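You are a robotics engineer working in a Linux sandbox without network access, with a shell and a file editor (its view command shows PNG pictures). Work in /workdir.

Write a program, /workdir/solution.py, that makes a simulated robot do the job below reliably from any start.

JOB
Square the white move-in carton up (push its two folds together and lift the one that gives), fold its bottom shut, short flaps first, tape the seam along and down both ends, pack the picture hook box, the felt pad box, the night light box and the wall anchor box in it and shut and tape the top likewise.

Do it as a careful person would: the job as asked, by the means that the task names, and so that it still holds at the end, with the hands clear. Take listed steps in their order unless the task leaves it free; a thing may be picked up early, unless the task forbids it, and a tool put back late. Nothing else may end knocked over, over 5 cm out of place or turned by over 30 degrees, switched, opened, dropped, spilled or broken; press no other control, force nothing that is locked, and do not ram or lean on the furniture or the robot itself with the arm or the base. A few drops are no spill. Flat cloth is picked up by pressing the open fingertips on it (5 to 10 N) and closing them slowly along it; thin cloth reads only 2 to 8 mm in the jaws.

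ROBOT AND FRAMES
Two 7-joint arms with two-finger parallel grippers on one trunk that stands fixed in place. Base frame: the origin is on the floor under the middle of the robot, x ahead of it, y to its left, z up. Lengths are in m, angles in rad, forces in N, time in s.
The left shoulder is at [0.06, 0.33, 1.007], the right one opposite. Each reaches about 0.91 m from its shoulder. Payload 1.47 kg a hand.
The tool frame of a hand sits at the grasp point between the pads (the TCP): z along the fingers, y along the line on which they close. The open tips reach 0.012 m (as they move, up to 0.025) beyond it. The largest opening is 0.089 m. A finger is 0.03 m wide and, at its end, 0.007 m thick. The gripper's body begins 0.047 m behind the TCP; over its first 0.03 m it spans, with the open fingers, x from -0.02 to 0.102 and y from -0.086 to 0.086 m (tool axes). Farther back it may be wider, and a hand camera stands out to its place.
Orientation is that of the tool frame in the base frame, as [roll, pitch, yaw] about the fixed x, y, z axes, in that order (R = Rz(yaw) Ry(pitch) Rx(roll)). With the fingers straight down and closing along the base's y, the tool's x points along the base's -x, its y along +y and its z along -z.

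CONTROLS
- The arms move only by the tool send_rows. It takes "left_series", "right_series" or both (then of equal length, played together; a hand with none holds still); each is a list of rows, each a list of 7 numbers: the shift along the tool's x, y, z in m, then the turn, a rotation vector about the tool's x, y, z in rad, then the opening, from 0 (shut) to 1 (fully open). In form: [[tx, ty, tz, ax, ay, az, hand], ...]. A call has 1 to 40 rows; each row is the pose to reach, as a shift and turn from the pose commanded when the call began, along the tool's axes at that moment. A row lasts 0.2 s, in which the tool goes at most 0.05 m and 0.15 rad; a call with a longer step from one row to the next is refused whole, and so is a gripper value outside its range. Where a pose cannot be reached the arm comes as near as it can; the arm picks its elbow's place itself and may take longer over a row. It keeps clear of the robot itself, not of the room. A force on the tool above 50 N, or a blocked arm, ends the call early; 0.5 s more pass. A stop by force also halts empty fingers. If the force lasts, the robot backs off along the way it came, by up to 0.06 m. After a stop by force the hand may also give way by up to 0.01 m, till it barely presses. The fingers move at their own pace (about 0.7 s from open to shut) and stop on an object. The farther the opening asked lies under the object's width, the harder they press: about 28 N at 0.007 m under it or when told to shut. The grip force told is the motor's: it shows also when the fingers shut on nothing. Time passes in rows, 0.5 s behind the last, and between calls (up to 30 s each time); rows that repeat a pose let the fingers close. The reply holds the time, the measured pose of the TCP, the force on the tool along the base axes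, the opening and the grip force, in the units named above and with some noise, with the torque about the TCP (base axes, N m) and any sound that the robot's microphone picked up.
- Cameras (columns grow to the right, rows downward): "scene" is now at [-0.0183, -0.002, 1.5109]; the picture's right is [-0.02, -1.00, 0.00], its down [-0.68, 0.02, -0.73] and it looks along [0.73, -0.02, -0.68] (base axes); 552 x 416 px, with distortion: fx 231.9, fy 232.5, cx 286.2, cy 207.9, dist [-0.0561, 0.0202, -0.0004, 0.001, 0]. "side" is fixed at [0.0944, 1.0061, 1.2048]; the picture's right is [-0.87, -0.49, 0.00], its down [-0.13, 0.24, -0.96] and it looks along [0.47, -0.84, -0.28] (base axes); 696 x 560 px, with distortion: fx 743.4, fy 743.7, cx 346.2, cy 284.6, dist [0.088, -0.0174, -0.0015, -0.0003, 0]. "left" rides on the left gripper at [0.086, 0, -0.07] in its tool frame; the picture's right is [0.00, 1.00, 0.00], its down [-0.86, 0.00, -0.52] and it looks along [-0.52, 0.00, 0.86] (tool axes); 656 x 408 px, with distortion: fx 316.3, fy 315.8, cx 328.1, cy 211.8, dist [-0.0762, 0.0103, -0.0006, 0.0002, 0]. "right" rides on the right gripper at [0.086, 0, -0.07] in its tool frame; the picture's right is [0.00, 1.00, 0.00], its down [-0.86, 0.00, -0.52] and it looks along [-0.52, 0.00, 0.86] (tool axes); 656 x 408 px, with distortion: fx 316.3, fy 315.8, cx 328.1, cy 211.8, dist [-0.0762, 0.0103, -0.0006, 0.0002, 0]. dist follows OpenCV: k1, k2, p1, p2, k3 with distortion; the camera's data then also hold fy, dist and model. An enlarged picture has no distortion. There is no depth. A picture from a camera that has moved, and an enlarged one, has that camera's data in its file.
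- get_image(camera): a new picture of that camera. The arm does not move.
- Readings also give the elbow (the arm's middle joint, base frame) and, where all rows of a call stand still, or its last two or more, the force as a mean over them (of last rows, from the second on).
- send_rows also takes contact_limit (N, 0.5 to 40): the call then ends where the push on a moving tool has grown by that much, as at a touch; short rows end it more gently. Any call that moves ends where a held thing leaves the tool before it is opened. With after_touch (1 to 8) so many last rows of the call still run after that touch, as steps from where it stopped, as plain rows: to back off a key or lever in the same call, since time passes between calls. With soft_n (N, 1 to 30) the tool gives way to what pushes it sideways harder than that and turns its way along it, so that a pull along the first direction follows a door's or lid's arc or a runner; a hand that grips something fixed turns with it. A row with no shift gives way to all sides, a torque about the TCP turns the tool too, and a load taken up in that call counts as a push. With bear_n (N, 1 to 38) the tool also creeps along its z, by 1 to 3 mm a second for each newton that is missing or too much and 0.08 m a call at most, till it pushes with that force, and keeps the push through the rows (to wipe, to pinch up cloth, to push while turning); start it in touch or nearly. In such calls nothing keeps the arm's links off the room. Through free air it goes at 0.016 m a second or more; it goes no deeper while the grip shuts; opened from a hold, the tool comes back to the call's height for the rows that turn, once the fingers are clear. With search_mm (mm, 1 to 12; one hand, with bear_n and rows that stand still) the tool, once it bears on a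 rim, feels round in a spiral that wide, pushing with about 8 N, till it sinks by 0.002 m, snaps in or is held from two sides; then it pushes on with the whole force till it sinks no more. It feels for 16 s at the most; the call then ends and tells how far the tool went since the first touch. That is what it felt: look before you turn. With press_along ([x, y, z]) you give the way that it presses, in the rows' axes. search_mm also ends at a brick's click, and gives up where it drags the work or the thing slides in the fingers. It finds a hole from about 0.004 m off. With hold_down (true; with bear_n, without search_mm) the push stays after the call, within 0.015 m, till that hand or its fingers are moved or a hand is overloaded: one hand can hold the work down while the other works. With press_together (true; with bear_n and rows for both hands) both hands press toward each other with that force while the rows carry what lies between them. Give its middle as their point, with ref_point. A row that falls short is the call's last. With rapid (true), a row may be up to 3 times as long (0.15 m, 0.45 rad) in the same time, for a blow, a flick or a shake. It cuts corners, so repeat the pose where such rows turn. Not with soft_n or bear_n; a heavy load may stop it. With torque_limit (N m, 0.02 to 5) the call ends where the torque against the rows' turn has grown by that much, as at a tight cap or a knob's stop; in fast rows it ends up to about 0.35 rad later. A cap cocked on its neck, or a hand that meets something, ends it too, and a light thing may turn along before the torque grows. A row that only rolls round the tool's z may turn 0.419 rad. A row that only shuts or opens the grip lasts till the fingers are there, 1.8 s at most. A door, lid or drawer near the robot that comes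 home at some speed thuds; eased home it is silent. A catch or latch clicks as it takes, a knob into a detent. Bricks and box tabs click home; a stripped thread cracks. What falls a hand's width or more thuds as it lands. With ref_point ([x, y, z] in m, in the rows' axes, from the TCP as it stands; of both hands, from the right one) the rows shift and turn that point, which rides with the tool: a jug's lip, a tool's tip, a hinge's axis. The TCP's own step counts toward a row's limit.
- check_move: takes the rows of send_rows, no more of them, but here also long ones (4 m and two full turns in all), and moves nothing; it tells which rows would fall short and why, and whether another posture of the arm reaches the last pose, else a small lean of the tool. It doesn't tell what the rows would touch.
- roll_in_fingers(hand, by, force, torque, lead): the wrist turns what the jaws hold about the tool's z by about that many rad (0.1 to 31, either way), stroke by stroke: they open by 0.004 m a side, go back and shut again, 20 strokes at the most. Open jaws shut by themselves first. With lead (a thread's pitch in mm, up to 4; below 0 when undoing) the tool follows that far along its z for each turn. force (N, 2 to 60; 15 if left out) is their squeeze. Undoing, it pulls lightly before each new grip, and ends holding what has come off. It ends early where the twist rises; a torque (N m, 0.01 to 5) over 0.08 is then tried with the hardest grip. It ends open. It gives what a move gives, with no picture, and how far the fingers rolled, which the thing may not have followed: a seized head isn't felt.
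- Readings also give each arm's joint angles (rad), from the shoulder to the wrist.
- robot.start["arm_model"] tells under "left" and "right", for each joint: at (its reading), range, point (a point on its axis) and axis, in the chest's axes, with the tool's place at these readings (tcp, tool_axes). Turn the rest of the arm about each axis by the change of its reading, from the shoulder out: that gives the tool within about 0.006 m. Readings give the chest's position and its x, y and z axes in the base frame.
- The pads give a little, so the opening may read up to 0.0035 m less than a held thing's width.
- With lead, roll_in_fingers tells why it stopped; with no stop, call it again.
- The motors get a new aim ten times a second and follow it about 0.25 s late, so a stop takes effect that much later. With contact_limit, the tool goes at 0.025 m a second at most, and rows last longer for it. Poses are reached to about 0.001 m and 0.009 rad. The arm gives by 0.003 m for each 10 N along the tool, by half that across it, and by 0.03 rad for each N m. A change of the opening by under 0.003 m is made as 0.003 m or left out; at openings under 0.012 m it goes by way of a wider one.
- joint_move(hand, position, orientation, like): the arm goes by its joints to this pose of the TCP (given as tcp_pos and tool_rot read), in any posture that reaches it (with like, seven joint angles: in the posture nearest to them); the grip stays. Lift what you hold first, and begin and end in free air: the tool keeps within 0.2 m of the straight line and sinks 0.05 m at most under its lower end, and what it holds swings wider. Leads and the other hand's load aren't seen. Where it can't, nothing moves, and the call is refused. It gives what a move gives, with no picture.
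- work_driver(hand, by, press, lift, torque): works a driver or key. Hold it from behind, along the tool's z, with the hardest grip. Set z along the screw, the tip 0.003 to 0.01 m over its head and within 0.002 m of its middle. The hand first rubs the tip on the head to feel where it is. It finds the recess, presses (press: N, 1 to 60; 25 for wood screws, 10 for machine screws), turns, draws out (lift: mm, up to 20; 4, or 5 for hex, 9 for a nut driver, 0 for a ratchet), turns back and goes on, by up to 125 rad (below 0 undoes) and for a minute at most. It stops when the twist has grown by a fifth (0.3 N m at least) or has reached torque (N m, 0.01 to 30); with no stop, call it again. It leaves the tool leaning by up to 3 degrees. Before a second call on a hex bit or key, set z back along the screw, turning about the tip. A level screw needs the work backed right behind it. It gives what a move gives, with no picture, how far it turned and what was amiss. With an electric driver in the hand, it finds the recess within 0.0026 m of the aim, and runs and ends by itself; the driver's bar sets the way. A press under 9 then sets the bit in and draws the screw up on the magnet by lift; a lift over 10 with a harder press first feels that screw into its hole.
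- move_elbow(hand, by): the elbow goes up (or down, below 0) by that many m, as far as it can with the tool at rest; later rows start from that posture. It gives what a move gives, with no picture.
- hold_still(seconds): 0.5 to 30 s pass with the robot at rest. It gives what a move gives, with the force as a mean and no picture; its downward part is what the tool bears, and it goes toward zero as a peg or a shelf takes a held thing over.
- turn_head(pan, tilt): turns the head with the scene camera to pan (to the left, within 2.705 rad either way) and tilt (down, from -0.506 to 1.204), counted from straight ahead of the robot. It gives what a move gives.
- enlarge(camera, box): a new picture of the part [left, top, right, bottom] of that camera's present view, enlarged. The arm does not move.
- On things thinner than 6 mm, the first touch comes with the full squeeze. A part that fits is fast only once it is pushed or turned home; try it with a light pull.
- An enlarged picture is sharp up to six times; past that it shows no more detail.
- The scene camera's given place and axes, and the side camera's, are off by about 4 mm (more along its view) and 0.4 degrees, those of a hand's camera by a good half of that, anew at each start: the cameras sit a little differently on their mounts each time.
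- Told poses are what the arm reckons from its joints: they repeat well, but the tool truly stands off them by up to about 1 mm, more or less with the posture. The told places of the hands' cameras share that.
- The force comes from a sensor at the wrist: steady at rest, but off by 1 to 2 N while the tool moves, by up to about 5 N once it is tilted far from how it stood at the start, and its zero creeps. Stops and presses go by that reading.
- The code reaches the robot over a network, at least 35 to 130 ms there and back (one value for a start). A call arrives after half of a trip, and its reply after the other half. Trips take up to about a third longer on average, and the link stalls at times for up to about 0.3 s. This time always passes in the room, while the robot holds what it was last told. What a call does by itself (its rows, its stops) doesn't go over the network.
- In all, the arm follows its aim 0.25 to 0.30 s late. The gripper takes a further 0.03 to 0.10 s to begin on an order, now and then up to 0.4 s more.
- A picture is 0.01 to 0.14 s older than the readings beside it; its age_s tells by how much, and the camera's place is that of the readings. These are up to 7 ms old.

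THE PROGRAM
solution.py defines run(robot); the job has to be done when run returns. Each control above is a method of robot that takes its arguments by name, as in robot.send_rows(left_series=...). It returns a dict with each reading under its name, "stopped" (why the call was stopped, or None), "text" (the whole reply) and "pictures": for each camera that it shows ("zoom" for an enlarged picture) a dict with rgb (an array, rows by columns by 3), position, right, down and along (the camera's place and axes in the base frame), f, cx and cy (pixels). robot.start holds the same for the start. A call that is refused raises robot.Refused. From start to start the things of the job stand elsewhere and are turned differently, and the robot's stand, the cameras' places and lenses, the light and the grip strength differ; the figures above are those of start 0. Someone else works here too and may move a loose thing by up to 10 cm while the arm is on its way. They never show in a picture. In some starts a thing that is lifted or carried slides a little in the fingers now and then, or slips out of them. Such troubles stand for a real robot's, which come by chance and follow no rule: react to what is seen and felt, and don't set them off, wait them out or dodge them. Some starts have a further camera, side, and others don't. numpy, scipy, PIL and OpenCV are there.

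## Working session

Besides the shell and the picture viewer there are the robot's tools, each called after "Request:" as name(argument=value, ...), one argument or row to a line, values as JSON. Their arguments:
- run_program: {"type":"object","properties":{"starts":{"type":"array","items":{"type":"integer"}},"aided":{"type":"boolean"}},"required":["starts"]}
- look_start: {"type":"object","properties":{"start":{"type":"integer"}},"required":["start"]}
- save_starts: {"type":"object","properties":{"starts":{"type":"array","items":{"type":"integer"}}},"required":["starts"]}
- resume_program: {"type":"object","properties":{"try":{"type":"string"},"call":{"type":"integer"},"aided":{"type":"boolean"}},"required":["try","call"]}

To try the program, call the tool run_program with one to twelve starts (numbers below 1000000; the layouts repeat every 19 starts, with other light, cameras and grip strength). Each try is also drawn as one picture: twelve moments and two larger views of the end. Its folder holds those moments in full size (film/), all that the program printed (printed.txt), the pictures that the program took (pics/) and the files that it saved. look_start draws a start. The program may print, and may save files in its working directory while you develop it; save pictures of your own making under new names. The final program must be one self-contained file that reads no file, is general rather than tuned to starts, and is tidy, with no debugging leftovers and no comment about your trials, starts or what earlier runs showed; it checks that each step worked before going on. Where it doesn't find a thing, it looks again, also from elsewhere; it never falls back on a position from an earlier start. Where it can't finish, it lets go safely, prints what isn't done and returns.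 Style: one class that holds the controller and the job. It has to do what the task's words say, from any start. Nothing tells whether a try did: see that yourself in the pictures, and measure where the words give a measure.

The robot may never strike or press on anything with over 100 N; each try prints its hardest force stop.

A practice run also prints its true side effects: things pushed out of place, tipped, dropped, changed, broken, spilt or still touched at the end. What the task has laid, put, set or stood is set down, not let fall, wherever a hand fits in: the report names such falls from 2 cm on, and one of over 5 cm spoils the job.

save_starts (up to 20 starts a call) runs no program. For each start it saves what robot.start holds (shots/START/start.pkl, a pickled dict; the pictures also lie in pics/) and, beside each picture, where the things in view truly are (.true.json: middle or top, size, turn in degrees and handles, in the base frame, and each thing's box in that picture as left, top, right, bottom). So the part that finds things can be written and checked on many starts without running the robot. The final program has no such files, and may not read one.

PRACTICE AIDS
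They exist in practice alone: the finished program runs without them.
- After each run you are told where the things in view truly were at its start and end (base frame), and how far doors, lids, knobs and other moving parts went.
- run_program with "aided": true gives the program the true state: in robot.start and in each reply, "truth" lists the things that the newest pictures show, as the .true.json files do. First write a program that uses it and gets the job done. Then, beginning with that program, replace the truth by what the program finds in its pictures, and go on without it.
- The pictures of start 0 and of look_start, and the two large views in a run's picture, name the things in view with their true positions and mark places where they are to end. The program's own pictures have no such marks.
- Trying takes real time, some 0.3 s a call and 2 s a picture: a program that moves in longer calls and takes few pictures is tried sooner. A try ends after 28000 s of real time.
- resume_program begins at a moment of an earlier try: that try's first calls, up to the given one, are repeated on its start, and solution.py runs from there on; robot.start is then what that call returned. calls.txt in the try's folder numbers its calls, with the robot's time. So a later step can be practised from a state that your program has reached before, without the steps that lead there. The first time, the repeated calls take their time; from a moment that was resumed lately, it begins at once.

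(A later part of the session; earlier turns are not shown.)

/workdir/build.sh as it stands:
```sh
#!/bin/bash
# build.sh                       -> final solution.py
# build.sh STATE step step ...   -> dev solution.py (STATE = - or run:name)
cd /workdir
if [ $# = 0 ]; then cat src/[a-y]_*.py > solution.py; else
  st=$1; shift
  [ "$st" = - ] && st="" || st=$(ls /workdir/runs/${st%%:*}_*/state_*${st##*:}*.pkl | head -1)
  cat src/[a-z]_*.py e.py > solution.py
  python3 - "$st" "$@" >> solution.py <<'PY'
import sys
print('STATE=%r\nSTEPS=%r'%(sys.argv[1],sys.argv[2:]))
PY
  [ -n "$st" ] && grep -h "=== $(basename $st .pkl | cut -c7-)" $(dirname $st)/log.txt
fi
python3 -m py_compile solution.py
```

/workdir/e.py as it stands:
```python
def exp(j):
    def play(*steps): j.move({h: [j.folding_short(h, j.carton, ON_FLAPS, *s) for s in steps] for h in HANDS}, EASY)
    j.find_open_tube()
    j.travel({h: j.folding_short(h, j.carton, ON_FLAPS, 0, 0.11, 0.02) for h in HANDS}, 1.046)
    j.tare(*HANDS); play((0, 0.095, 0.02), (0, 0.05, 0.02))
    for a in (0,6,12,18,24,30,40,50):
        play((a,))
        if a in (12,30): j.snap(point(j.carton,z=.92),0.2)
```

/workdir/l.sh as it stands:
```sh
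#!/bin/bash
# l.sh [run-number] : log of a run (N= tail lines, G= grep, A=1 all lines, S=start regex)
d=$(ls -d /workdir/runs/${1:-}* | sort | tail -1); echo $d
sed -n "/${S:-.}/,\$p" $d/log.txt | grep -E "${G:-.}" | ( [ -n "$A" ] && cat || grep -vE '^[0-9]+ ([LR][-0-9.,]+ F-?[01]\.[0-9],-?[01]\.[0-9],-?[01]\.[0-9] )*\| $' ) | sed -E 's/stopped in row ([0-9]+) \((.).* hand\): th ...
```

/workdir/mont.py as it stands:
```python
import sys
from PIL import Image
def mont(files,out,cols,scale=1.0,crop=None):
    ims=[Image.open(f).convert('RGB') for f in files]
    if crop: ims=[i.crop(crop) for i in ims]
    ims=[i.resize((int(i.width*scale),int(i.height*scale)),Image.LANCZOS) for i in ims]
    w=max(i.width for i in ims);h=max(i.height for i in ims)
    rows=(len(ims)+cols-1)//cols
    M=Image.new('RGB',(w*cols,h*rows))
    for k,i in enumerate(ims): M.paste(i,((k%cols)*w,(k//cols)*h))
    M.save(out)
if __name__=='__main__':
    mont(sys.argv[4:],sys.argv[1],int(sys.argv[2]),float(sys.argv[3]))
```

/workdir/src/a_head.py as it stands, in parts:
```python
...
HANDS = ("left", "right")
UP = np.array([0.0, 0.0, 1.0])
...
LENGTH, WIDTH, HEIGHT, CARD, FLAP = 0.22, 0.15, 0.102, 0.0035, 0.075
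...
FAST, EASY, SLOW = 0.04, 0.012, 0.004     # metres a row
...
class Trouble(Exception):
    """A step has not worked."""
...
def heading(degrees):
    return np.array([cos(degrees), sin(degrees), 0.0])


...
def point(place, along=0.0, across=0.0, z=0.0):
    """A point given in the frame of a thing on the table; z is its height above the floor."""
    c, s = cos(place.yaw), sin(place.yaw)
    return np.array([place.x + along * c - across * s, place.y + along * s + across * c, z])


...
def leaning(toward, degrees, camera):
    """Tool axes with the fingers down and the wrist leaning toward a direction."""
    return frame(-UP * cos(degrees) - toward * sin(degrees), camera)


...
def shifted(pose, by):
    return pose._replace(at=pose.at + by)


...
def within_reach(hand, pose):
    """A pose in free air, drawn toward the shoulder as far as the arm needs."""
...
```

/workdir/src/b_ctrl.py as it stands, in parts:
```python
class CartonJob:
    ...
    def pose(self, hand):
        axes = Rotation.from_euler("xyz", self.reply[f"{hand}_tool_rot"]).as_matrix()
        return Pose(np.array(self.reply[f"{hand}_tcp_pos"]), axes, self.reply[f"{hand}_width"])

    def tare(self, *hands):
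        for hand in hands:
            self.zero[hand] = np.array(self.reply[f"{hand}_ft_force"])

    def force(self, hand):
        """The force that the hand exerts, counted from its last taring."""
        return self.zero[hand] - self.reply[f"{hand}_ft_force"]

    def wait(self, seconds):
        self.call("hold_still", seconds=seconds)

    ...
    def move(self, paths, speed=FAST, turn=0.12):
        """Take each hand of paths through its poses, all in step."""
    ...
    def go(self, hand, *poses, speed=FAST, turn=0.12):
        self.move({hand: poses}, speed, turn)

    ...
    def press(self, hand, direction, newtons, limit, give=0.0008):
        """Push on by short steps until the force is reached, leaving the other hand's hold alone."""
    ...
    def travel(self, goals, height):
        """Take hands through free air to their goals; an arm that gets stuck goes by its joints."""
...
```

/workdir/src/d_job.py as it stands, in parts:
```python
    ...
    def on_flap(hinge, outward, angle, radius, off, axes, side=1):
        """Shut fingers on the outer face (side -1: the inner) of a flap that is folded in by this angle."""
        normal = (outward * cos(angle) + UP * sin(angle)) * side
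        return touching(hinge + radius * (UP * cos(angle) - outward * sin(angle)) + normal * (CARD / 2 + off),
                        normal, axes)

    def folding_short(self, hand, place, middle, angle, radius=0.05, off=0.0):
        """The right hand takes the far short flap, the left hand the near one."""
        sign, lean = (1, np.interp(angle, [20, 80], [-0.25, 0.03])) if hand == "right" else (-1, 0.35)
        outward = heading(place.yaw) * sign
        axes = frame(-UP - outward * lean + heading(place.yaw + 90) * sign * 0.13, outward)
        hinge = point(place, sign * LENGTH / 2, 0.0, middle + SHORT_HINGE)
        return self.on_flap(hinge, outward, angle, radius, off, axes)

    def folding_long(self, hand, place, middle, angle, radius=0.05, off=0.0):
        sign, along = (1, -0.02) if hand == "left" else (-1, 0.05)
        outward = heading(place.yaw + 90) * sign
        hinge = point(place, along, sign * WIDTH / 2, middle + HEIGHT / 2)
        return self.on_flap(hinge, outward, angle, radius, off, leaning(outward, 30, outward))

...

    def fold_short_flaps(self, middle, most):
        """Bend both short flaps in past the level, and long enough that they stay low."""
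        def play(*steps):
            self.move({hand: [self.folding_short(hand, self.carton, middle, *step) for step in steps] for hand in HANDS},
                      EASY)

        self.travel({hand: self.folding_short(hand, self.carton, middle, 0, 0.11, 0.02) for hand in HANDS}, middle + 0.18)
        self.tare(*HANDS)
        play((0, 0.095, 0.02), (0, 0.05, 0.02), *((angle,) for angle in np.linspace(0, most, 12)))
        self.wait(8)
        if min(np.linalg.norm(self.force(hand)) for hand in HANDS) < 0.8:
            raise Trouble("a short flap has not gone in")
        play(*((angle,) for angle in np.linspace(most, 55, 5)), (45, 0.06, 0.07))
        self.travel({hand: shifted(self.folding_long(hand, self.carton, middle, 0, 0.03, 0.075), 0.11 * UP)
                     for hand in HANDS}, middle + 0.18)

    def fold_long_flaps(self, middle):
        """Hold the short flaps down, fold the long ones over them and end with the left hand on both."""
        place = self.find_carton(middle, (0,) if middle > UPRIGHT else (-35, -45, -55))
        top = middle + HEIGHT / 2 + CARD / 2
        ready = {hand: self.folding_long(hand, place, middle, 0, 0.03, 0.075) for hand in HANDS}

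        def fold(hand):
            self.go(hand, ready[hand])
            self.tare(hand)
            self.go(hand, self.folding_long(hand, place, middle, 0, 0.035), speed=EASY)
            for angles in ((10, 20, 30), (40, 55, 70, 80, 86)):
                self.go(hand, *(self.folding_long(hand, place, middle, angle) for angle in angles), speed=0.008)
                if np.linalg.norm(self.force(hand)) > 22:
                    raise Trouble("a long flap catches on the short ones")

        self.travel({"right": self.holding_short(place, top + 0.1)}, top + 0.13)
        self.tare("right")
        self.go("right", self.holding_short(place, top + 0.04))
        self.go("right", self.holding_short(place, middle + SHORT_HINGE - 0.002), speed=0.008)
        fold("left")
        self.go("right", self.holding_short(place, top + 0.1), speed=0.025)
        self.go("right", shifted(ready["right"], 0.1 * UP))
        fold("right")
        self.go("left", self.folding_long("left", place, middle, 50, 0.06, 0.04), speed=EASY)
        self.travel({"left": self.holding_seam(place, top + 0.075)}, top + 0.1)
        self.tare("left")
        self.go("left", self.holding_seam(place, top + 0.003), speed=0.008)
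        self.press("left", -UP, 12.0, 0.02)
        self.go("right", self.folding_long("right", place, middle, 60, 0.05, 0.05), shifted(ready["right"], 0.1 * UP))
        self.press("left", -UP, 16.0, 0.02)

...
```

View /workdir/v/a.png

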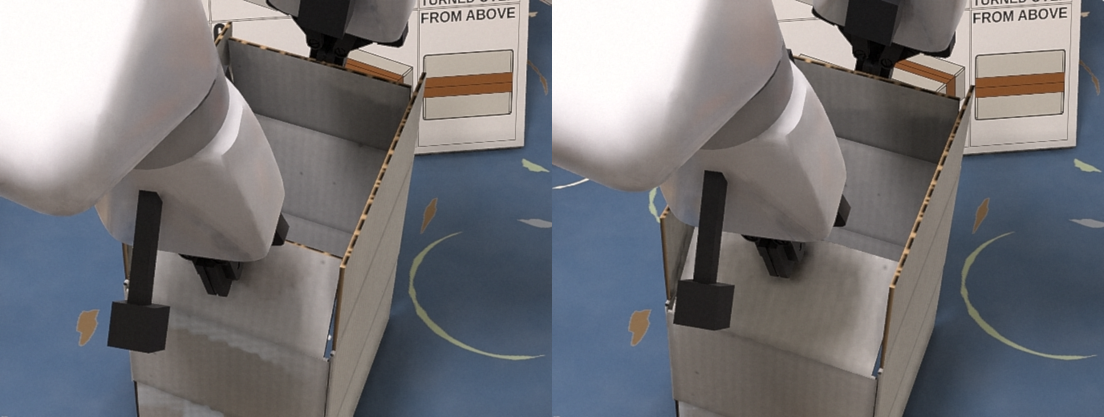

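```bash
cd /workdir && python3 - <<'EOF'
s=open('src/d_job.py').read()
a=s.index('    def fold_short_flaps('); b=s.index('    def fold_long_flaps')
s=s[:a]+'''    def spreading(self, hand, place, middle, angle, radius=0.05, off=0.0):
        """Shut fingers on the inner face of a long flap that is bent outward by this angle."""
        outward = heading(place.yaw + (90 if hand == "left" else -90))
        hinge = point(place, z=middle + HEIGHT / 2) + outward * WIDTH / 2
        return self.on_flap(hinge, outward, -angle, radius, off, leaning(outward, 15, outward), side=-1)

    def bend_pair(self, pose, middle, most, backstop):
        """Bend two facing flaps in turn, and so long that they stay; the idle hand keeps the carton from sliding."""
        def poses(hand, *steps):
            return [pose(hand, self.carton, middle, *step) for step in steps]

        for hand, idle in (HANDS[::-1], HANDS):
            self.move({hand: poses(hand, (0, 0.055, 0.014)), idle: poses(idle, (0, backstop, 0.014))}, 0.02)
            self.tare(hand)
            self.move({hand: poses(hand, (0, 0.055)), idle: poses(idle, (0, backstop))}, SLOW)
            self.go(hand, *poses(hand, *((angle, 0.052) for angle in np.linspace(0, most, 12)[1:])), speed=0.008)
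            self.wait(6)
            if np.linalg.norm(self.force(hand)) < 1.0:
                raise Trouble("a flap has slipped from under the finger")
            self.go(hand, *poses(hand, *((angle,) for angle in np.linspace(most, 45, 5)), (25, 0.06, 0.01)), speed=EASY)
            self.move({hand: poses(hand, (0, 0.055, 0.014)), idle: poses(idle, (0, backstop, 0.014))}, 0.02)
        self.move({hand: [within_reach(hand, poses(hand, (0, 0.11, 0.014))[0])] for hand in HANDS})

    def fold_short_flaps(self, middle, most):
        self.travel({hand: self.folding_short(hand, self.carton, middle, 0, 0.11, 0.014) for hand in HANDS}, middle + 0.18)
        self.bend_pair(self.folding_short, middle, most, -0.008)
        self.travel({hand: shifted(self.folding_long(hand, self.carton, middle, 0, 0.03, 0.075), 0.11 * UP)
                     for hand in HANDS}, middle + 0.18)

'''+s[b:]
s=s.replace("(40, 55, 70, 80, 86)):","(40, 55, 70, 80, 88)):")
s=s.replace('''                    raise Trouble("a long flap catches on the short ones")
''','''                    raise Trouble("a long flap catches on the short ones")
''')
s=s.replace('''        self.go("right", shifted(ready["right"], 0.1 * UP))
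        fold("right")''','''        self.press("left", -UP, 12.0, 0.02)
        self.go("right", shifted(ready["right"], 0.1 * UP))
        fold("right")''')
open('src/d_job.py','w').write(s)
EOF
./build.sh 030:3_fold j.find_open_tube\(\) 'j.fold_short_flaps(ON_FLAPS,125)' 'j.fold_long_flaps(ON_FLAPS)' 'j.snap(point(j.carton,z=.9))' take_gun
```

```text
=== 3_fold_short_flaps call 66 t=127 carton (0.6295,-0.1310,-26.5)
```

Request:
resume_program(
  try="030_start0",
  call=66,
  aided=true,
)

```text
start 0: the program ran to its end; ended at 213 s after 33 calls; force stops 0; side effects: none; picture: runs/033_start0/film.png
truly, at the start (base frame, m): white move-in carton middle [0.69, -0.23, 0.742], turned -90.0 degrees; picture hook box middle [0.805, 0.281, 0.766], turned -172.0 degrees; white move-in carton inside top [0.645, -0.23, 0.818], turned -90.0 degrees; felt pad box middle [0.69, 0.264, 0.763], turned -172.0 degrees; night light box middle [0.82, 0.182, 0.768], turned -172.0 degrees; wall anchor box middle [0.705, 0.165, 0.765], turned -172.0 degrees; white move-in carton left bottom flap middle [0.605, -0.195, 0.748], turned to 0.0 degrees (shut 90.0, open 0.0); white move-in carton front bottom flap middle [0.601, -0.23, 0.742], turned to 0.0 degrees (shut 90.0, open 0.0); white move-in carton back bottom flap middle [0.601, -0.38, 0.751], turned to 0.0 degrees (shut 90.0, open 0.0); white move-in carton right bottom flap middle [0.605, -0.415, 0.744], turned to -0.0 degrees (shut 90.0, open 0.0); white move-in carton left wall middle [0.69, -0.195, 0.748], turned to 2.0 degrees (shut 90.0, open 0.0); white move-in carton back wall middle [0.69, -0.38, 0.751], turned to 178.0 degrees (shut 90.0, open 0.0); white move-in carton left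 top flap middle [0.775, -0.195, 0.748], turned to 0.0 degrees (shut 90.0, open 0.0); white move-in carton front top flap middle [0.779, -0.23, 0.742], turned to 0.0 degrees (shut 90.0, open 0.0); white move-in carton back top flap middle [0.779, -0.38, 0.751], turned to 0.0 degrees (shut 90.0, open 0.0); spares board middle [0.755, 0.223, 0.744], turned -172.0 degrees
truly, at the end (base frame, m): white move-in carton middle [0.533, -0.26, 0.866], turned -31.0 degrees; picture hook box middle [0.805, 0.281, 0.766], turned -172.0 degrees; white move-in carton inside top [0.572, -0.194, 0.911], turned -31.0 degrees; felt pad box middle [0.69, 0.264, 0.763], turned -172.0 degrees; night light box middle [0.82, 0.182, 0.768], turned -172.0 degrees; wall anchor box middle [0.705, 0.165, 0.765], turned -172.0 degrees; white move-in carton back bottom flap middle [0.617, -0.131, 0.955], turned to -1.3 degrees (shut 90.0, open 0.0); white move-in carton back wall middle [0.617, -0.131, 0.866], turned to 92.4 degrees (shut 90.0, open 0.0); white move-in carton left bottom flap middle [0.509, -0.158, 0.926], turned to 71.2 degrees (shut 90.0, open 0.0); white move-in carton right bottom flap middle [0.64, -0.233, 0.925], turned to 71.7 degrees (shut 90.0, open 0.0); white move-in carton front bottom flap middle [0.533, -0.259, 0.955], turned to 1.0 degrees (shut 90.0, open 0.0); white move-in carton left wall middle [0.479, -0.138, 0.866], turned to 87.6 degrees (shut 90.0, open 0.0); white move-in carton back top flap middle [0.616, -0.132, 0.778], turned to 0.6 degrees (shut 90.0, open 0.0); white move-in carton right wall middle [0.671, -0.253, 0.866], turned to 87.6 degrees (shut 90.0, open 0.0); white move-in carton left top flap middle [0.479, -0.138, 0.782], turned to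 -0.0 degrees (shut 90.0, open 0.0); white move-in carton front top flap middle [0.533, -0.259, 0.778], turned to 1.1 degrees (shut 90.0, open 0.0)
truly, parts that move: white move-in carton left bottom flap turns from 90 (shut) to 0 (open) degrees: 0 at the start, 0 to 118 on the way, 71.2 at the end; white move-in carton front bottom flap turns from 90 (shut) to 0 (open) degrees: 0 at the start, 0 to 10.9 on the way, 1 at the end; white move-in carton back bottom flap turns from 90 (shut) to 0 (open) degrees: 0 at the start, -1.5 to 9.3 on the way, -1.3 at the end; white move-in carton right bottom flap turns from 90 (shut) to 0 (open) degrees: -0 at the start, -0 to 121.6 on the way, 71.7 at the end; white move-in carton left wall turns from 90 (shut) to 0 (open) degrees: 2 at the start, 2 to 87.6 on the way, 87.6 at the end; white move-in carton back wall turns from 90 (shut) to 0 (open) degrees: 178 at the start, 92.4 to 178 on the way, 92.4 at the end; white move-in carton left top flap turns from 90 (shut) to 0 (open) degrees: 0 at the start, 0 to 0 on the way, -0 at the end; white move-in carton front top flap turns from 90 (shut) to 0 (open) degrees: 0 at the start, -0.1 to 5.4 on the way, 1.1 at the end
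```

```bash
cd /workdir && S=1_fold ./l.sh
```

```text
/workdir/runs/033_start0
=== 1_fold_short_flaps call 67 t=127 carton (0.6315,-0.1340,-26.2)
71 L0.513,-0.072,0.927 F2.1,-0.4,-1.1 R0.738,-0.189,0.991 F-2.2,1.0,-0.2 | C=0.588,-0.198,0.867/-26/90 rbf=8
72 R0.686,-0.163,0.919 F0.7,0.5,-4.8 | C=0.595,-0.203,0.867/-27/90 kbf=-2 lw=87 rbf=121
73 | C=0.595,-0.203,0.866/-27/90 rbf=122
74 R0.722,-0.181,1.001 F0.0,-0.3,0.5 | C=0.598,-0.206,0.866/-27/90 rbf=72
77 L0.513,-0.073,0.990 F2.0,-1.3,-0.4 R0.738,-0.190,0.928 F-2.8,1.0,-0.1 | C=0.587,-0.200,0.866/-27/90 lbf=7
78 L0.574,-0.102,0.920 F0.0,-0.2,-3.7 | C=0.587,-0.198,0.866/-28/90 lbf=118
80 L0.531,-0.082,0.999 F-0.2,-0.2,-0.2 | C=0.582,-0.195,0.866/-28/90 kbf=-1 lbf=70
=== 2_fold_long_flaps call 84 t=185 carton (0.6315,-0.1340,-26.2)
  fit 8 (0.6315,-0.1340,-26.2) -> (0.6145,-0.1260,-27.9) seen 0.85 0.2s
86 R0.600,-0.272,1.069 F0.6,0.9,0.2 right hand out of reach, approached as far as the arm can: row 16 (row 16: joint 7 at its end (1 is at the shoulder); short by 0.002 m and 0.07 rad) | 
90 R0.601,-0.151,0.927 F-1.2,0.1,-2.6 | C=0.581,-0.195,0.866/-28/90 lbf=92 rbf=92
91 L0.677,0.040,0.966 F0.3,-0.1,-0.2 | lbf=93
92 L0.644,-0.027,0.972 F-0.7,-1.4,-0.1 | C=0.581,-0.196,0.866/-28/90 kbf=2
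93 L0.629,-0.054,0.986 F-0.5,-2.7,-1.2 | C=0.572,-0.216,0.866/-26/88 kbf=6 ftf=5 lbf=94 rbf=93
94 L0.618,-0.078,0.953 F-4.3,-6.8,-6.1 R0.601,-0.152,0.926 F2.0,4.4,-1.3 | C=0.562,-0.247,0.866/-24/90 kbf=9 ktf=-5 fbf=11 ftf=3 lbf=93 rbf=92
95 R0.602,-0.150,1.033 F-0.2,0.1,0.2 | C=0.533,-0.260,0.866/-31/90 kbf=-1 ktf=1 fbf=1 lbf=71 lw=88 rbf=72
File "solution.py", line 1004, in fold_long_flaps File "solution.py", line 477, in press <run_path>.Trouble: the left hand finds nothing firm to press on
=== fail call 98 t=213 carton (0.6145,-0.1260,-27.9)
```

```bash
cd /workdir; ls; ls src; wc -l src/*; cat build.sh; cat l.sh; cat p.sh
```

```text
__pycache__
build.sh
cam.py
e.py
exp1.py
kin.py
l.sh
lib.py
lib0.py
m.sh
mont.py
p.sh
pics
plan.py
runs
shots
solution.py
src
start0
summ.py
t.py
v
a_head.py
b_ctrl.py
c_see.py
d_job.py
z_dev.py
  354 src/a_head.py
  162 src/b_ctrl.py
  142 src/c_see.py
  400 src/d_job.py
   82 src/z_dev.py
 1140 total
#!/bin/bash
# build.sh                       -> final solution.py
# build.sh STATE step step ...   -> dev solution.py (STATE = - or run:name)
cd /workdir
if [ $# = 0 ]; then cat src/[a-y]_*.py > solution.py; else
  st=$1; shift
  [ "$st" = - ] && st="" || st=$(ls /workdir/runs/${st%%:*}_*/state_*${st##*:}*.pkl | head -1)
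  cat src/[a-z]_*.py e.py > solution.py
  python3 - "$st" "$@" >> solution.py <<'PY'
import sys
print('STATE=%r\nSTEPS=%r'%(sys.argv[1],sys.argv[2:]))
PY
  [ -n "$st" ] && grep -h "=== $(basename $st .pkl | cut -c7-)" $(dirname $st)/log.txt
fi
python3 -m py_compile solution.py
#!/bin/bash
# l.sh [run-number] : log of a run (N= tail lines, G= grep, A=1 all lines, S=start regex)
d=$(ls -d /workdir/runs/${1:-}* | sort | tail -1); echo $d
sed -n "/${S:-.}/,\$p" $d/log.txt | grep -E "${G:-.}" | ( [ -n "$A" ] && cat || grep -vE '^[0-9]+ ([LR][-0-9.,]+ F-?[01]\.[0-9],-?[01]\.[0-9],-?[01]\.[0-9] )*\| $' ) | sed -E 's/stopped in row ([0-9]+) \((.).* hand\): the held thing left.*measured one/LEFT-TOOL \2/' | cut -c1-${W:-230} | tail -${N:-100}
#!/bin/bash
# p.sh cols scale files-regex [run] : montage of pictures of the newest run -> v/a.png
d=$(ls -d /workdir/runs/${4:-}* | sort | tail -1)
f=$(ls $d/*.png $d/pics/*.png | grep -E "$3" | tail -${N:-12})
python3 /workdir/mont.py /workdir/v/a.png $1 $2 $f && echo $f | tr ' ' '\n' | xargs -n1 basename | tr '\n' ' '
```

```bash
cd /workdir; cat src/a_head.py
```

```text
"""Square up a flat carton, tape its bottom, pack four small boxes and tape its top."""
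import math
import re
from collections import namedtuple

import cv2
import numpy as np
from scipy.spatial.transform import Rotation

HANDS = ("left", "right")
UP = np.array([0.0, 0.0, 1.0])
AHEAD = np.array([1.0, 0.0, 0.0])
TABLE = 0.74

# The carton: walls between their creases, card and flaps.
LENGTH, WIDTH, HEIGHT, CARD, FLAP = 0.22, 0.15, 0.102, 0.0035, 0.075
SHORT_HINGE = HEIGHT / 2 - 0.004          # above the walls' middle
FLAT = (LENGTH + WIDTH, HEIGHT + 2 * FLAP)
FLAT_TOP = TABLE + 0.008
ON_FLAPS = TABLE + FLAP + HEIGHT / 2      # height of the walls' middle, bottom up
ON_END = TABLE + (LENGTH + CARD) / 2      # the same, standing on an end
UPRIGHT = TABLE + (HEIGHT + CARD) / 2     # the same, standing on its bottom

# The boxes in packing order, and the top of the board that they lie on.
BOXES = {
    "picture hook box": (0.082, 0.052, 0.034),
    "felt pad box": (0.084, 0.048, 0.028),
    "night light box": (0.078, 0.056, 0.038),
    "wall anchor box": (0.080, 0.050, 0.033),
}
BOARD = TABLE + 0.009

# The tape gun lying on its side; x runs from the middle of its roll toward its tip.
GUN_GRIP = np.array([-0.090, -0.0255, TABLE + 0.033])
ROLLER = np.array([0.196, 0.033, 0.003])  # in the frame of the hand that holds it
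ROLLER_RADIUS = 0.0125

OPEN = 0.089
FAST, EASY, SLOW = 0.04, 0.012, 0.004     # metres a row
SHOULDERS = {"left": np.array([0.06, 0.33, 1.007]), "right": np.array([0.06, -0.33, 1.007])}
PARKED = {"left": np.array([0.30, 0.47, 1.08]), "right": np.array([0.30, -0.56, 1.08])}
LEAST_TWIST = {"left": -225.0, "right": -170.0}

MAP_CORNER, MAP_CELL, MAP_SHAPE = np.array([0.25, -0.9]), 0.004, (220, 380)

Pose = namedtuple("Pose", "at axes gap", defaults=(None,))
Place = namedtuple("Place", "x y yaw")
Shape = namedtuple("Shape", "base rise flaps", defaults=((),))


class Trouble(Exception):
    """A step has not worked."""


class Moved(Trouble):
    """A thing is no longer where it was seen."""


class OutOfReach(Trouble):
    """An arm has fallen short of its pose."""


def sin(degrees):
    return math.sin(math.radians(degrees))


def cos(degrees):
    return math.cos(math.radians(degrees))


def wrap(degrees, period=360.0):
    return (degrees + period / 2) % period - period / 2


def unit(vector):
    return np.asarray(vector, float) / np.linalg.norm(vector)


def heading(degrees):
    return np.array([cos(degrees), sin(degrees), 0.0])


def bearing(vector):
    return math.degrees(math.atan2(vector[1], vector[0]))


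def point(place, along=0.0, across=0.0, z=0.0):
    """A point given in the frame of a thing on the table; z is its height above the floor."""
    c, s = cos(place.yaw), sin(place.yaw)
    return np.array([place.x + along * c - across * s, place.y + along * s + across * c, z])


def between(start, end, share):
    return Place(*(a + (b - a) * share for a, b in zip(start, end)))


def apart(one, other):
    return math.hypot(one.x - other.x, one.y - other.y)


def frame(z, x):
    """Tool axes with the fingers along z and the camera toward x."""
    z = unit(z)
    x = unit(x - z * (x @ z))
    y = np.array([z[1] * x[2] - z[2] * x[1], z[2] * x[0] - z[0] * x[2], z[0] * x[1] - z[1] * x[0]])
    return np.column_stack([x, y, z])


def leaning(toward, degrees, camera):
    """Tool axes with the fingers down and the wrist leaning toward a direction."""
    return frame(-UP * cos(degrees) - toward * sin(degrees), camera)


def finger_reach(gap):
    """How far the fingertips stand beyond the TCP at this opening."""
    return math.sqrt(0.055 ** 2 - (gap / 2 - 0.009) ** 2) - 0.0298


def tips_at(at, axes, gap=0.0):
    """The pose that has the middle between the fingertips at this point."""
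    return Pose(at - axes[:, 2] * finger_reach(gap), axes, gap)


def touching(at, normal, axes, gap=0.0):
    """The pose whose fingertips just touch the face that has this point and normal."""
    depth = 0.014 * abs(axes[:, 0] @ normal) + (gap / 2 + 0.007) * abs(axes[:, 1] @ normal)
    return tips_at(at + normal * depth, axes, gap)


def shifted(pose, by):
    return pose._replace(at=pose.at + by)


def swing_twist(axes):
    """Split tool axes into the tilt from straight down and the camera's heading."""
    z = axes[:, 2]
    level = math.hypot(z[0], z[1])
    swing = np.array([z[1], -z[0], 0.0]) * (math.atan2(level, -z[2]) / max(level, 1e-9))
    return swing, bearing(Rotation.from_rotvec(-swing).apply(axes[:, 0]))


def from_swing_twist(swing, twist):
    return Rotation.from_rotvec(swing).as_matrix() @ frame(-UP, heading(twist))


def turn_between(one, other):
    return Rotation.from_matrix(one.T @ other).as_rotvec()


def spare_reach(hand, pose):
    """How far the wrist stays inside the range of its arm, neither stretched nor folded."""
    z = pose.axes[:, 2]
    offset = pose.at - 0.247 * z - SHOULDERS[hand]
    axial = offset @ z
    span = np.hypot(axial, np.sqrt(np.maximum((offset ** 2).sum(-1) - axial ** 2, 0.0)) - 0.076)
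    return np.minimum(0.645 - span, span - 0.14)


def within_reach(hand, pose):
    """A pose in free air, drawn toward the shoulder as far as the arm needs."""
    back = unit((SHOULDERS[hand] - pose.at) * [1, 1, 0])
    for distance in np.arange(0.0, 0.2, 0.005):
        if spare_reach(hand, shifted(pose, back * distance)) > 0.012:
            return shifted(pose, back * distance)
    return pose


def project(picture, points):
    """Pixels (column, row) of points in the base frame."""
    offset = np.asarray(points, float) - np.asarray(picture["position"])
    depth = np.maximum(offset @ np.asarray(picture["along"]), 1e-3)
    x = np.clip(offset @ np.asarray(picture["right"]) / depth, -2.0, 2.0)
    y = np.clip(offset @ np.asarray(picture["down"]) / depth, -2.0, 2.0)
    if picture.get("dist") is not None:
        k1, k2, p1, p2, k3 = picture["dist"]
        r = x * x + y * y
        bulge = 1 + r * (k1 + r * (k2 + r * k3))
        x, y = (x * bulge + 2 * p1 * x * y + p2 * (r + 2 * x * x),
                y * bulge + 2 * p2 * x * y + p1 * (r + 2 * y * y))
    return np.stack([picture["cx"] + picture["f"] * x,
                     picture["cy"] + (picture.get("fy") or picture["f"]) * y], -1)


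def sample(image, pixels, border=cv2.BORDER_REPLICATE):
    pixels = np.atleast_2d(pixels).astype(np.float32)
    grid = pixels if pixels.ndim == 3 else pixels[None]
    values = cv2.remap(image, grid[..., 0], grid[..., 1], cv2.INTER_LINEAR, borderMode=border)
    return values if pixels.ndim == 3 else values[0]


def placed(place, points):
    """Points of a thing's own frame in the base frame."""
    c, s = cos(place.yaw), sin(place.yaw)
    return np.asarray(points) @ np.array([[c, s, 0], [-s, c, 0], [0, 0, 1]]) + [place.x, place.y, 0]


def local(place, points):
    """Points of the base frame along and across a thing."""
    offset = points - point(place)
    return offset @ heading(place.yaw), offset @ heading(place.yaw + 90)


def lattice(xs, ys, z):
    x, y = np.meshgrid(xs, ys, indexing="ij")
    return np.stack([x, y, np.full_like(x, z)], -1)


def patch(back, front, right, left):
    """Points that fill a rectangle in a thing's own frame."""
    along, across = (np.linspace(a, b, 2 + int((b - a) / 0.03)) for a, b in ((back, front), (right, left)))
    return lattice(along, across, 0.0).reshape(-1, 3)


def plan_view(picture, z):
    """The picture as a map of the level plane at height z; black where it is not seen."""
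    xs, ys = (MAP_CORNER[i] + MAP_CELL * np.arange(MAP_SHAPE[i]) for i in range(2))
    return sample(picture["rgb"], project(picture, lattice(xs, ys, z)), cv2.BORDER_CONSTANT)


def colours(rgb):
    """Masks of the colours that tell the things apart."""
    r, g, b = np.moveaxis(np.log(rgb.astype(np.float32) + 8), -1, 0)
    seen = rgb.max(-1) > 0
    return {
        "blue": (b - r > 0.22) & (b - g > 0.05),
        "white": (abs(b - r) < 0.22) & (abs(g - r) < 0.15) & (g > math.log(105)),
        "red": (r - g > 0.7) & (g - b < 0.25),
        "orange": (r - b > 0.75) & (g - b > 0.3) & (r - g > 0.28),
        "yellow": (g - b > 0.85) & (r - g < 0.28),
        "green": (g - r > 0.3) & (g - b > 0.1),
        "black": seen & (rgb.max(-1) < 50),
        "seen": seen,
    }


def best_match(layers, stencil, radius, yaws):
    """Place and score of the best match of a stencil, which gives one weight map a layer."""
    cells = np.arange(-round(radius / MAP_CELL), round(radius / MAP_CELL) + 1) * MAP_CELL
    x, y = np.meshgrid(cells, cells, indexing="ij")
    best = (-np.inf, None)
    for yaw in yaws:
        weights = stencil(x * cos(yaw) + y * sin(yaw), y * cos(yaw) - x * sin(yaw))
        score = sum(cv2.filter2D(layer.astype(np.float32), -1, np.float32(weight / weight.sum()),
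                                 borderType=cv2.BORDER_CONSTANT)
                    for layer, weight in zip(layers, weights)) / len(layers)
        cell = np.unravel_index(score.argmax(), score.shape)
        if score[cell] > best[0]:
            best = (float(score[cell]), Place(*(MAP_CORNER + MAP_CELL * np.array(cell)), float(yaw)))
    return best[1], best[0]


def outline(corners, closed=True):
    corners = [np.asarray(corner, float) for corner in corners]
    return list(zip(corners, corners[1:] + corners[:1] * closed))


def rectangle(length, width, z):
    return outline([(a * length / 2, b * width / 2, z) for a, b in ((1, 1), (-1, 1), (-1, -1), (1, -1))])


def circle(radius, z):
    return outline([heading(angle) * radius + UP * z for angle in range(0, 360, 15)])


FLAT_EDGES = rectangle(*FLAT, FLAT_TOP)
GUN_EDGES = circle(0.054, TABLE + 0.055) + circle(0.034, TABLE + 0.055) + [
    (np.array([-0.185, side, z]), np.array([-0.065, side, z])) for side, z in ((-0.0375, TABLE + 0.04), (-0.0135, TABLE + 0.02))]


def block(length, width, height, foot=TABLE):
    return Shape(np.array([corner for corner, _ in rectangle(length, width, foot)]), UP * height)


def tube(angle):
    """The carton on its side with its end walls raised by this angle, in the frame of the flat."""
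    fold = np.array([-FLAT[0] / 2, -FLAT[1] / 2, TABLE + CARD / 2])
    wall = np.array([WIDTH * cos(angle), 0.0, WIDTH * sin(angle) + CARD])
    return Shape(fold + [0 * AHEAD, LENGTH * AHEAD, LENGTH * AHEAD + wall, wall], np.array([0.0, FLAT[1], 0.0]))


def standing(middle, long=None, short=None, shear=0):
    """The carton with its walls' middle at this height and those upper flaps that have an angle."""
    base, rise, _ = block(LENGTH + CARD, WIDTH + CARD, middle + HEIGHT / 2 - TABLE)
    base[:, 0] += base[:, 1] * sin(shear)
    flaps = [(a, b, FLAP * (UP * cos(angle) - unit((a + b) * [1, 1, 0]) * sin(angle)))
             for (a, b), angle in zip(outline(base + rise), (long, short, long, short)) if angle is not None]
    return Shape(base, rise, flaps)


def seen_edges(picture, place, shape):
    """The edges of those faces of a prism that look toward the camera, and the outlines of its flaps."""
    def keyed(lines):
        return {tuple(np.round(a + b, 4)): (a, b) for a, b in lines}

    base, rise, flaps = shape
    eye = np.array([*local(place, np.asarray(picture["position"])), picture["position"][2]])
    edges = {}
    for face in [base, base + rise] + [np.array([a, b, b + rise, a + rise]) for a, b in outline(base)]:
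        normal = unit(np.cross(face[1] - face[0], face[2] - face[1]))
        normal *= np.sign(normal @ (face.mean(0) - base.mean(0) - rise / 2))
        if normal @ unit(eye - face.mean(0)) > 0.08:
            edges.update(keyed(outline(face)))
    for a, b, flap in flaps:
        edges.pop(*keyed([(a, b)]), None)
        edges.update(keyed(outline([a, a + flap, b + flap, b], closed=False)))
    return list(edges.values())


def fit_edges(picture, edges, guess, shift, turn):
    """Slide and turn a thing's edges onto those in the picture: its place and the share that is seen."""
    points, directions = [], []
    spacing = sum(np.linalg.norm(b - a) for a, b in edges) / 130
    for a, b in edges:
        count = max(1, round(np.linalg.norm(b - a) / spacing))
        points += [a + (b - a) * (i + 0.5) / count for i in range(count)]
        directions += [unit(b - a)] * count
    points, directions = np.array(points), np.array(directions)
    size = np.sqrt((points[:, :2] ** 2).sum(1).mean())
    metres = np.linalg.norm(placed(guess, points.mean(0)) - picture["position"]) / picture["f"]
    image = np.log(picture["rgb"].astype(np.float32) + 25)

    def contrast(view, place, offsets, across):
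        pixels = project(picture, placed(place, points)[None] + offsets[:, None])
        tangent = project(picture, placed(place, points + 0.001 * directions)) - project(picture, placed(place, points))
        normal = tangent[:, ::-1] * [1, -1] * across / (np.linalg.norm(tangent, axis=1, keepdims=True) + 1e-9)
        jump = np.linalg.norm(sample(view, pixels + normal) - sample(view, pixels - normal), axis=-1)
        return jump / (jump + 0.25)

    step = max(min(shift / 5, size / 22), 0.8 * metres)
    leads = [guess]
    while True:
        across = max(1.2, step / metres)
        view = cv2.GaussianBlur(image, (0, 0), 0.6 * across)
        span = np.arange(-round(shift / step), round(shift / step) + 1) * step
        offsets = lattice(span, span, 0.0).reshape(-1, 3)
        yaw_step = math.degrees(step / size)
        found = []
        for lead in leads:
            trials = []
            for k in range(-round(turn / yaw_step), round(turn / yaw_step) + 1):
                trial = lead._replace(yaw=lead.yaw + k * yaw_step)
                scores = contrast(view, trial, offsets, across).mean(1)
                trials += [(scores[i], Place(trial.x + offsets[i, 0], trial.y + offsets[i, 1], trial.yaw))
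                           for i in np.argsort(scores)[-12:]]
            found += trials
        leads = []
        for _, place in sorted(found, reverse=True):
            if len(leads) < 4 and all(apart(place, other) + size * abs(math.radians(place.yaw - other.yaw))
                                      > 2.5 * step for other in leads):
                leads.append(place)
        if step < 0.6 * metres:
            seen = contrast(view, leads[0], np.zeros((1, 3)), 1.5) > 0.25
            return leads[0], float(seen.mean())
        shift, turn, step = step, yaw_step, step / 2
```

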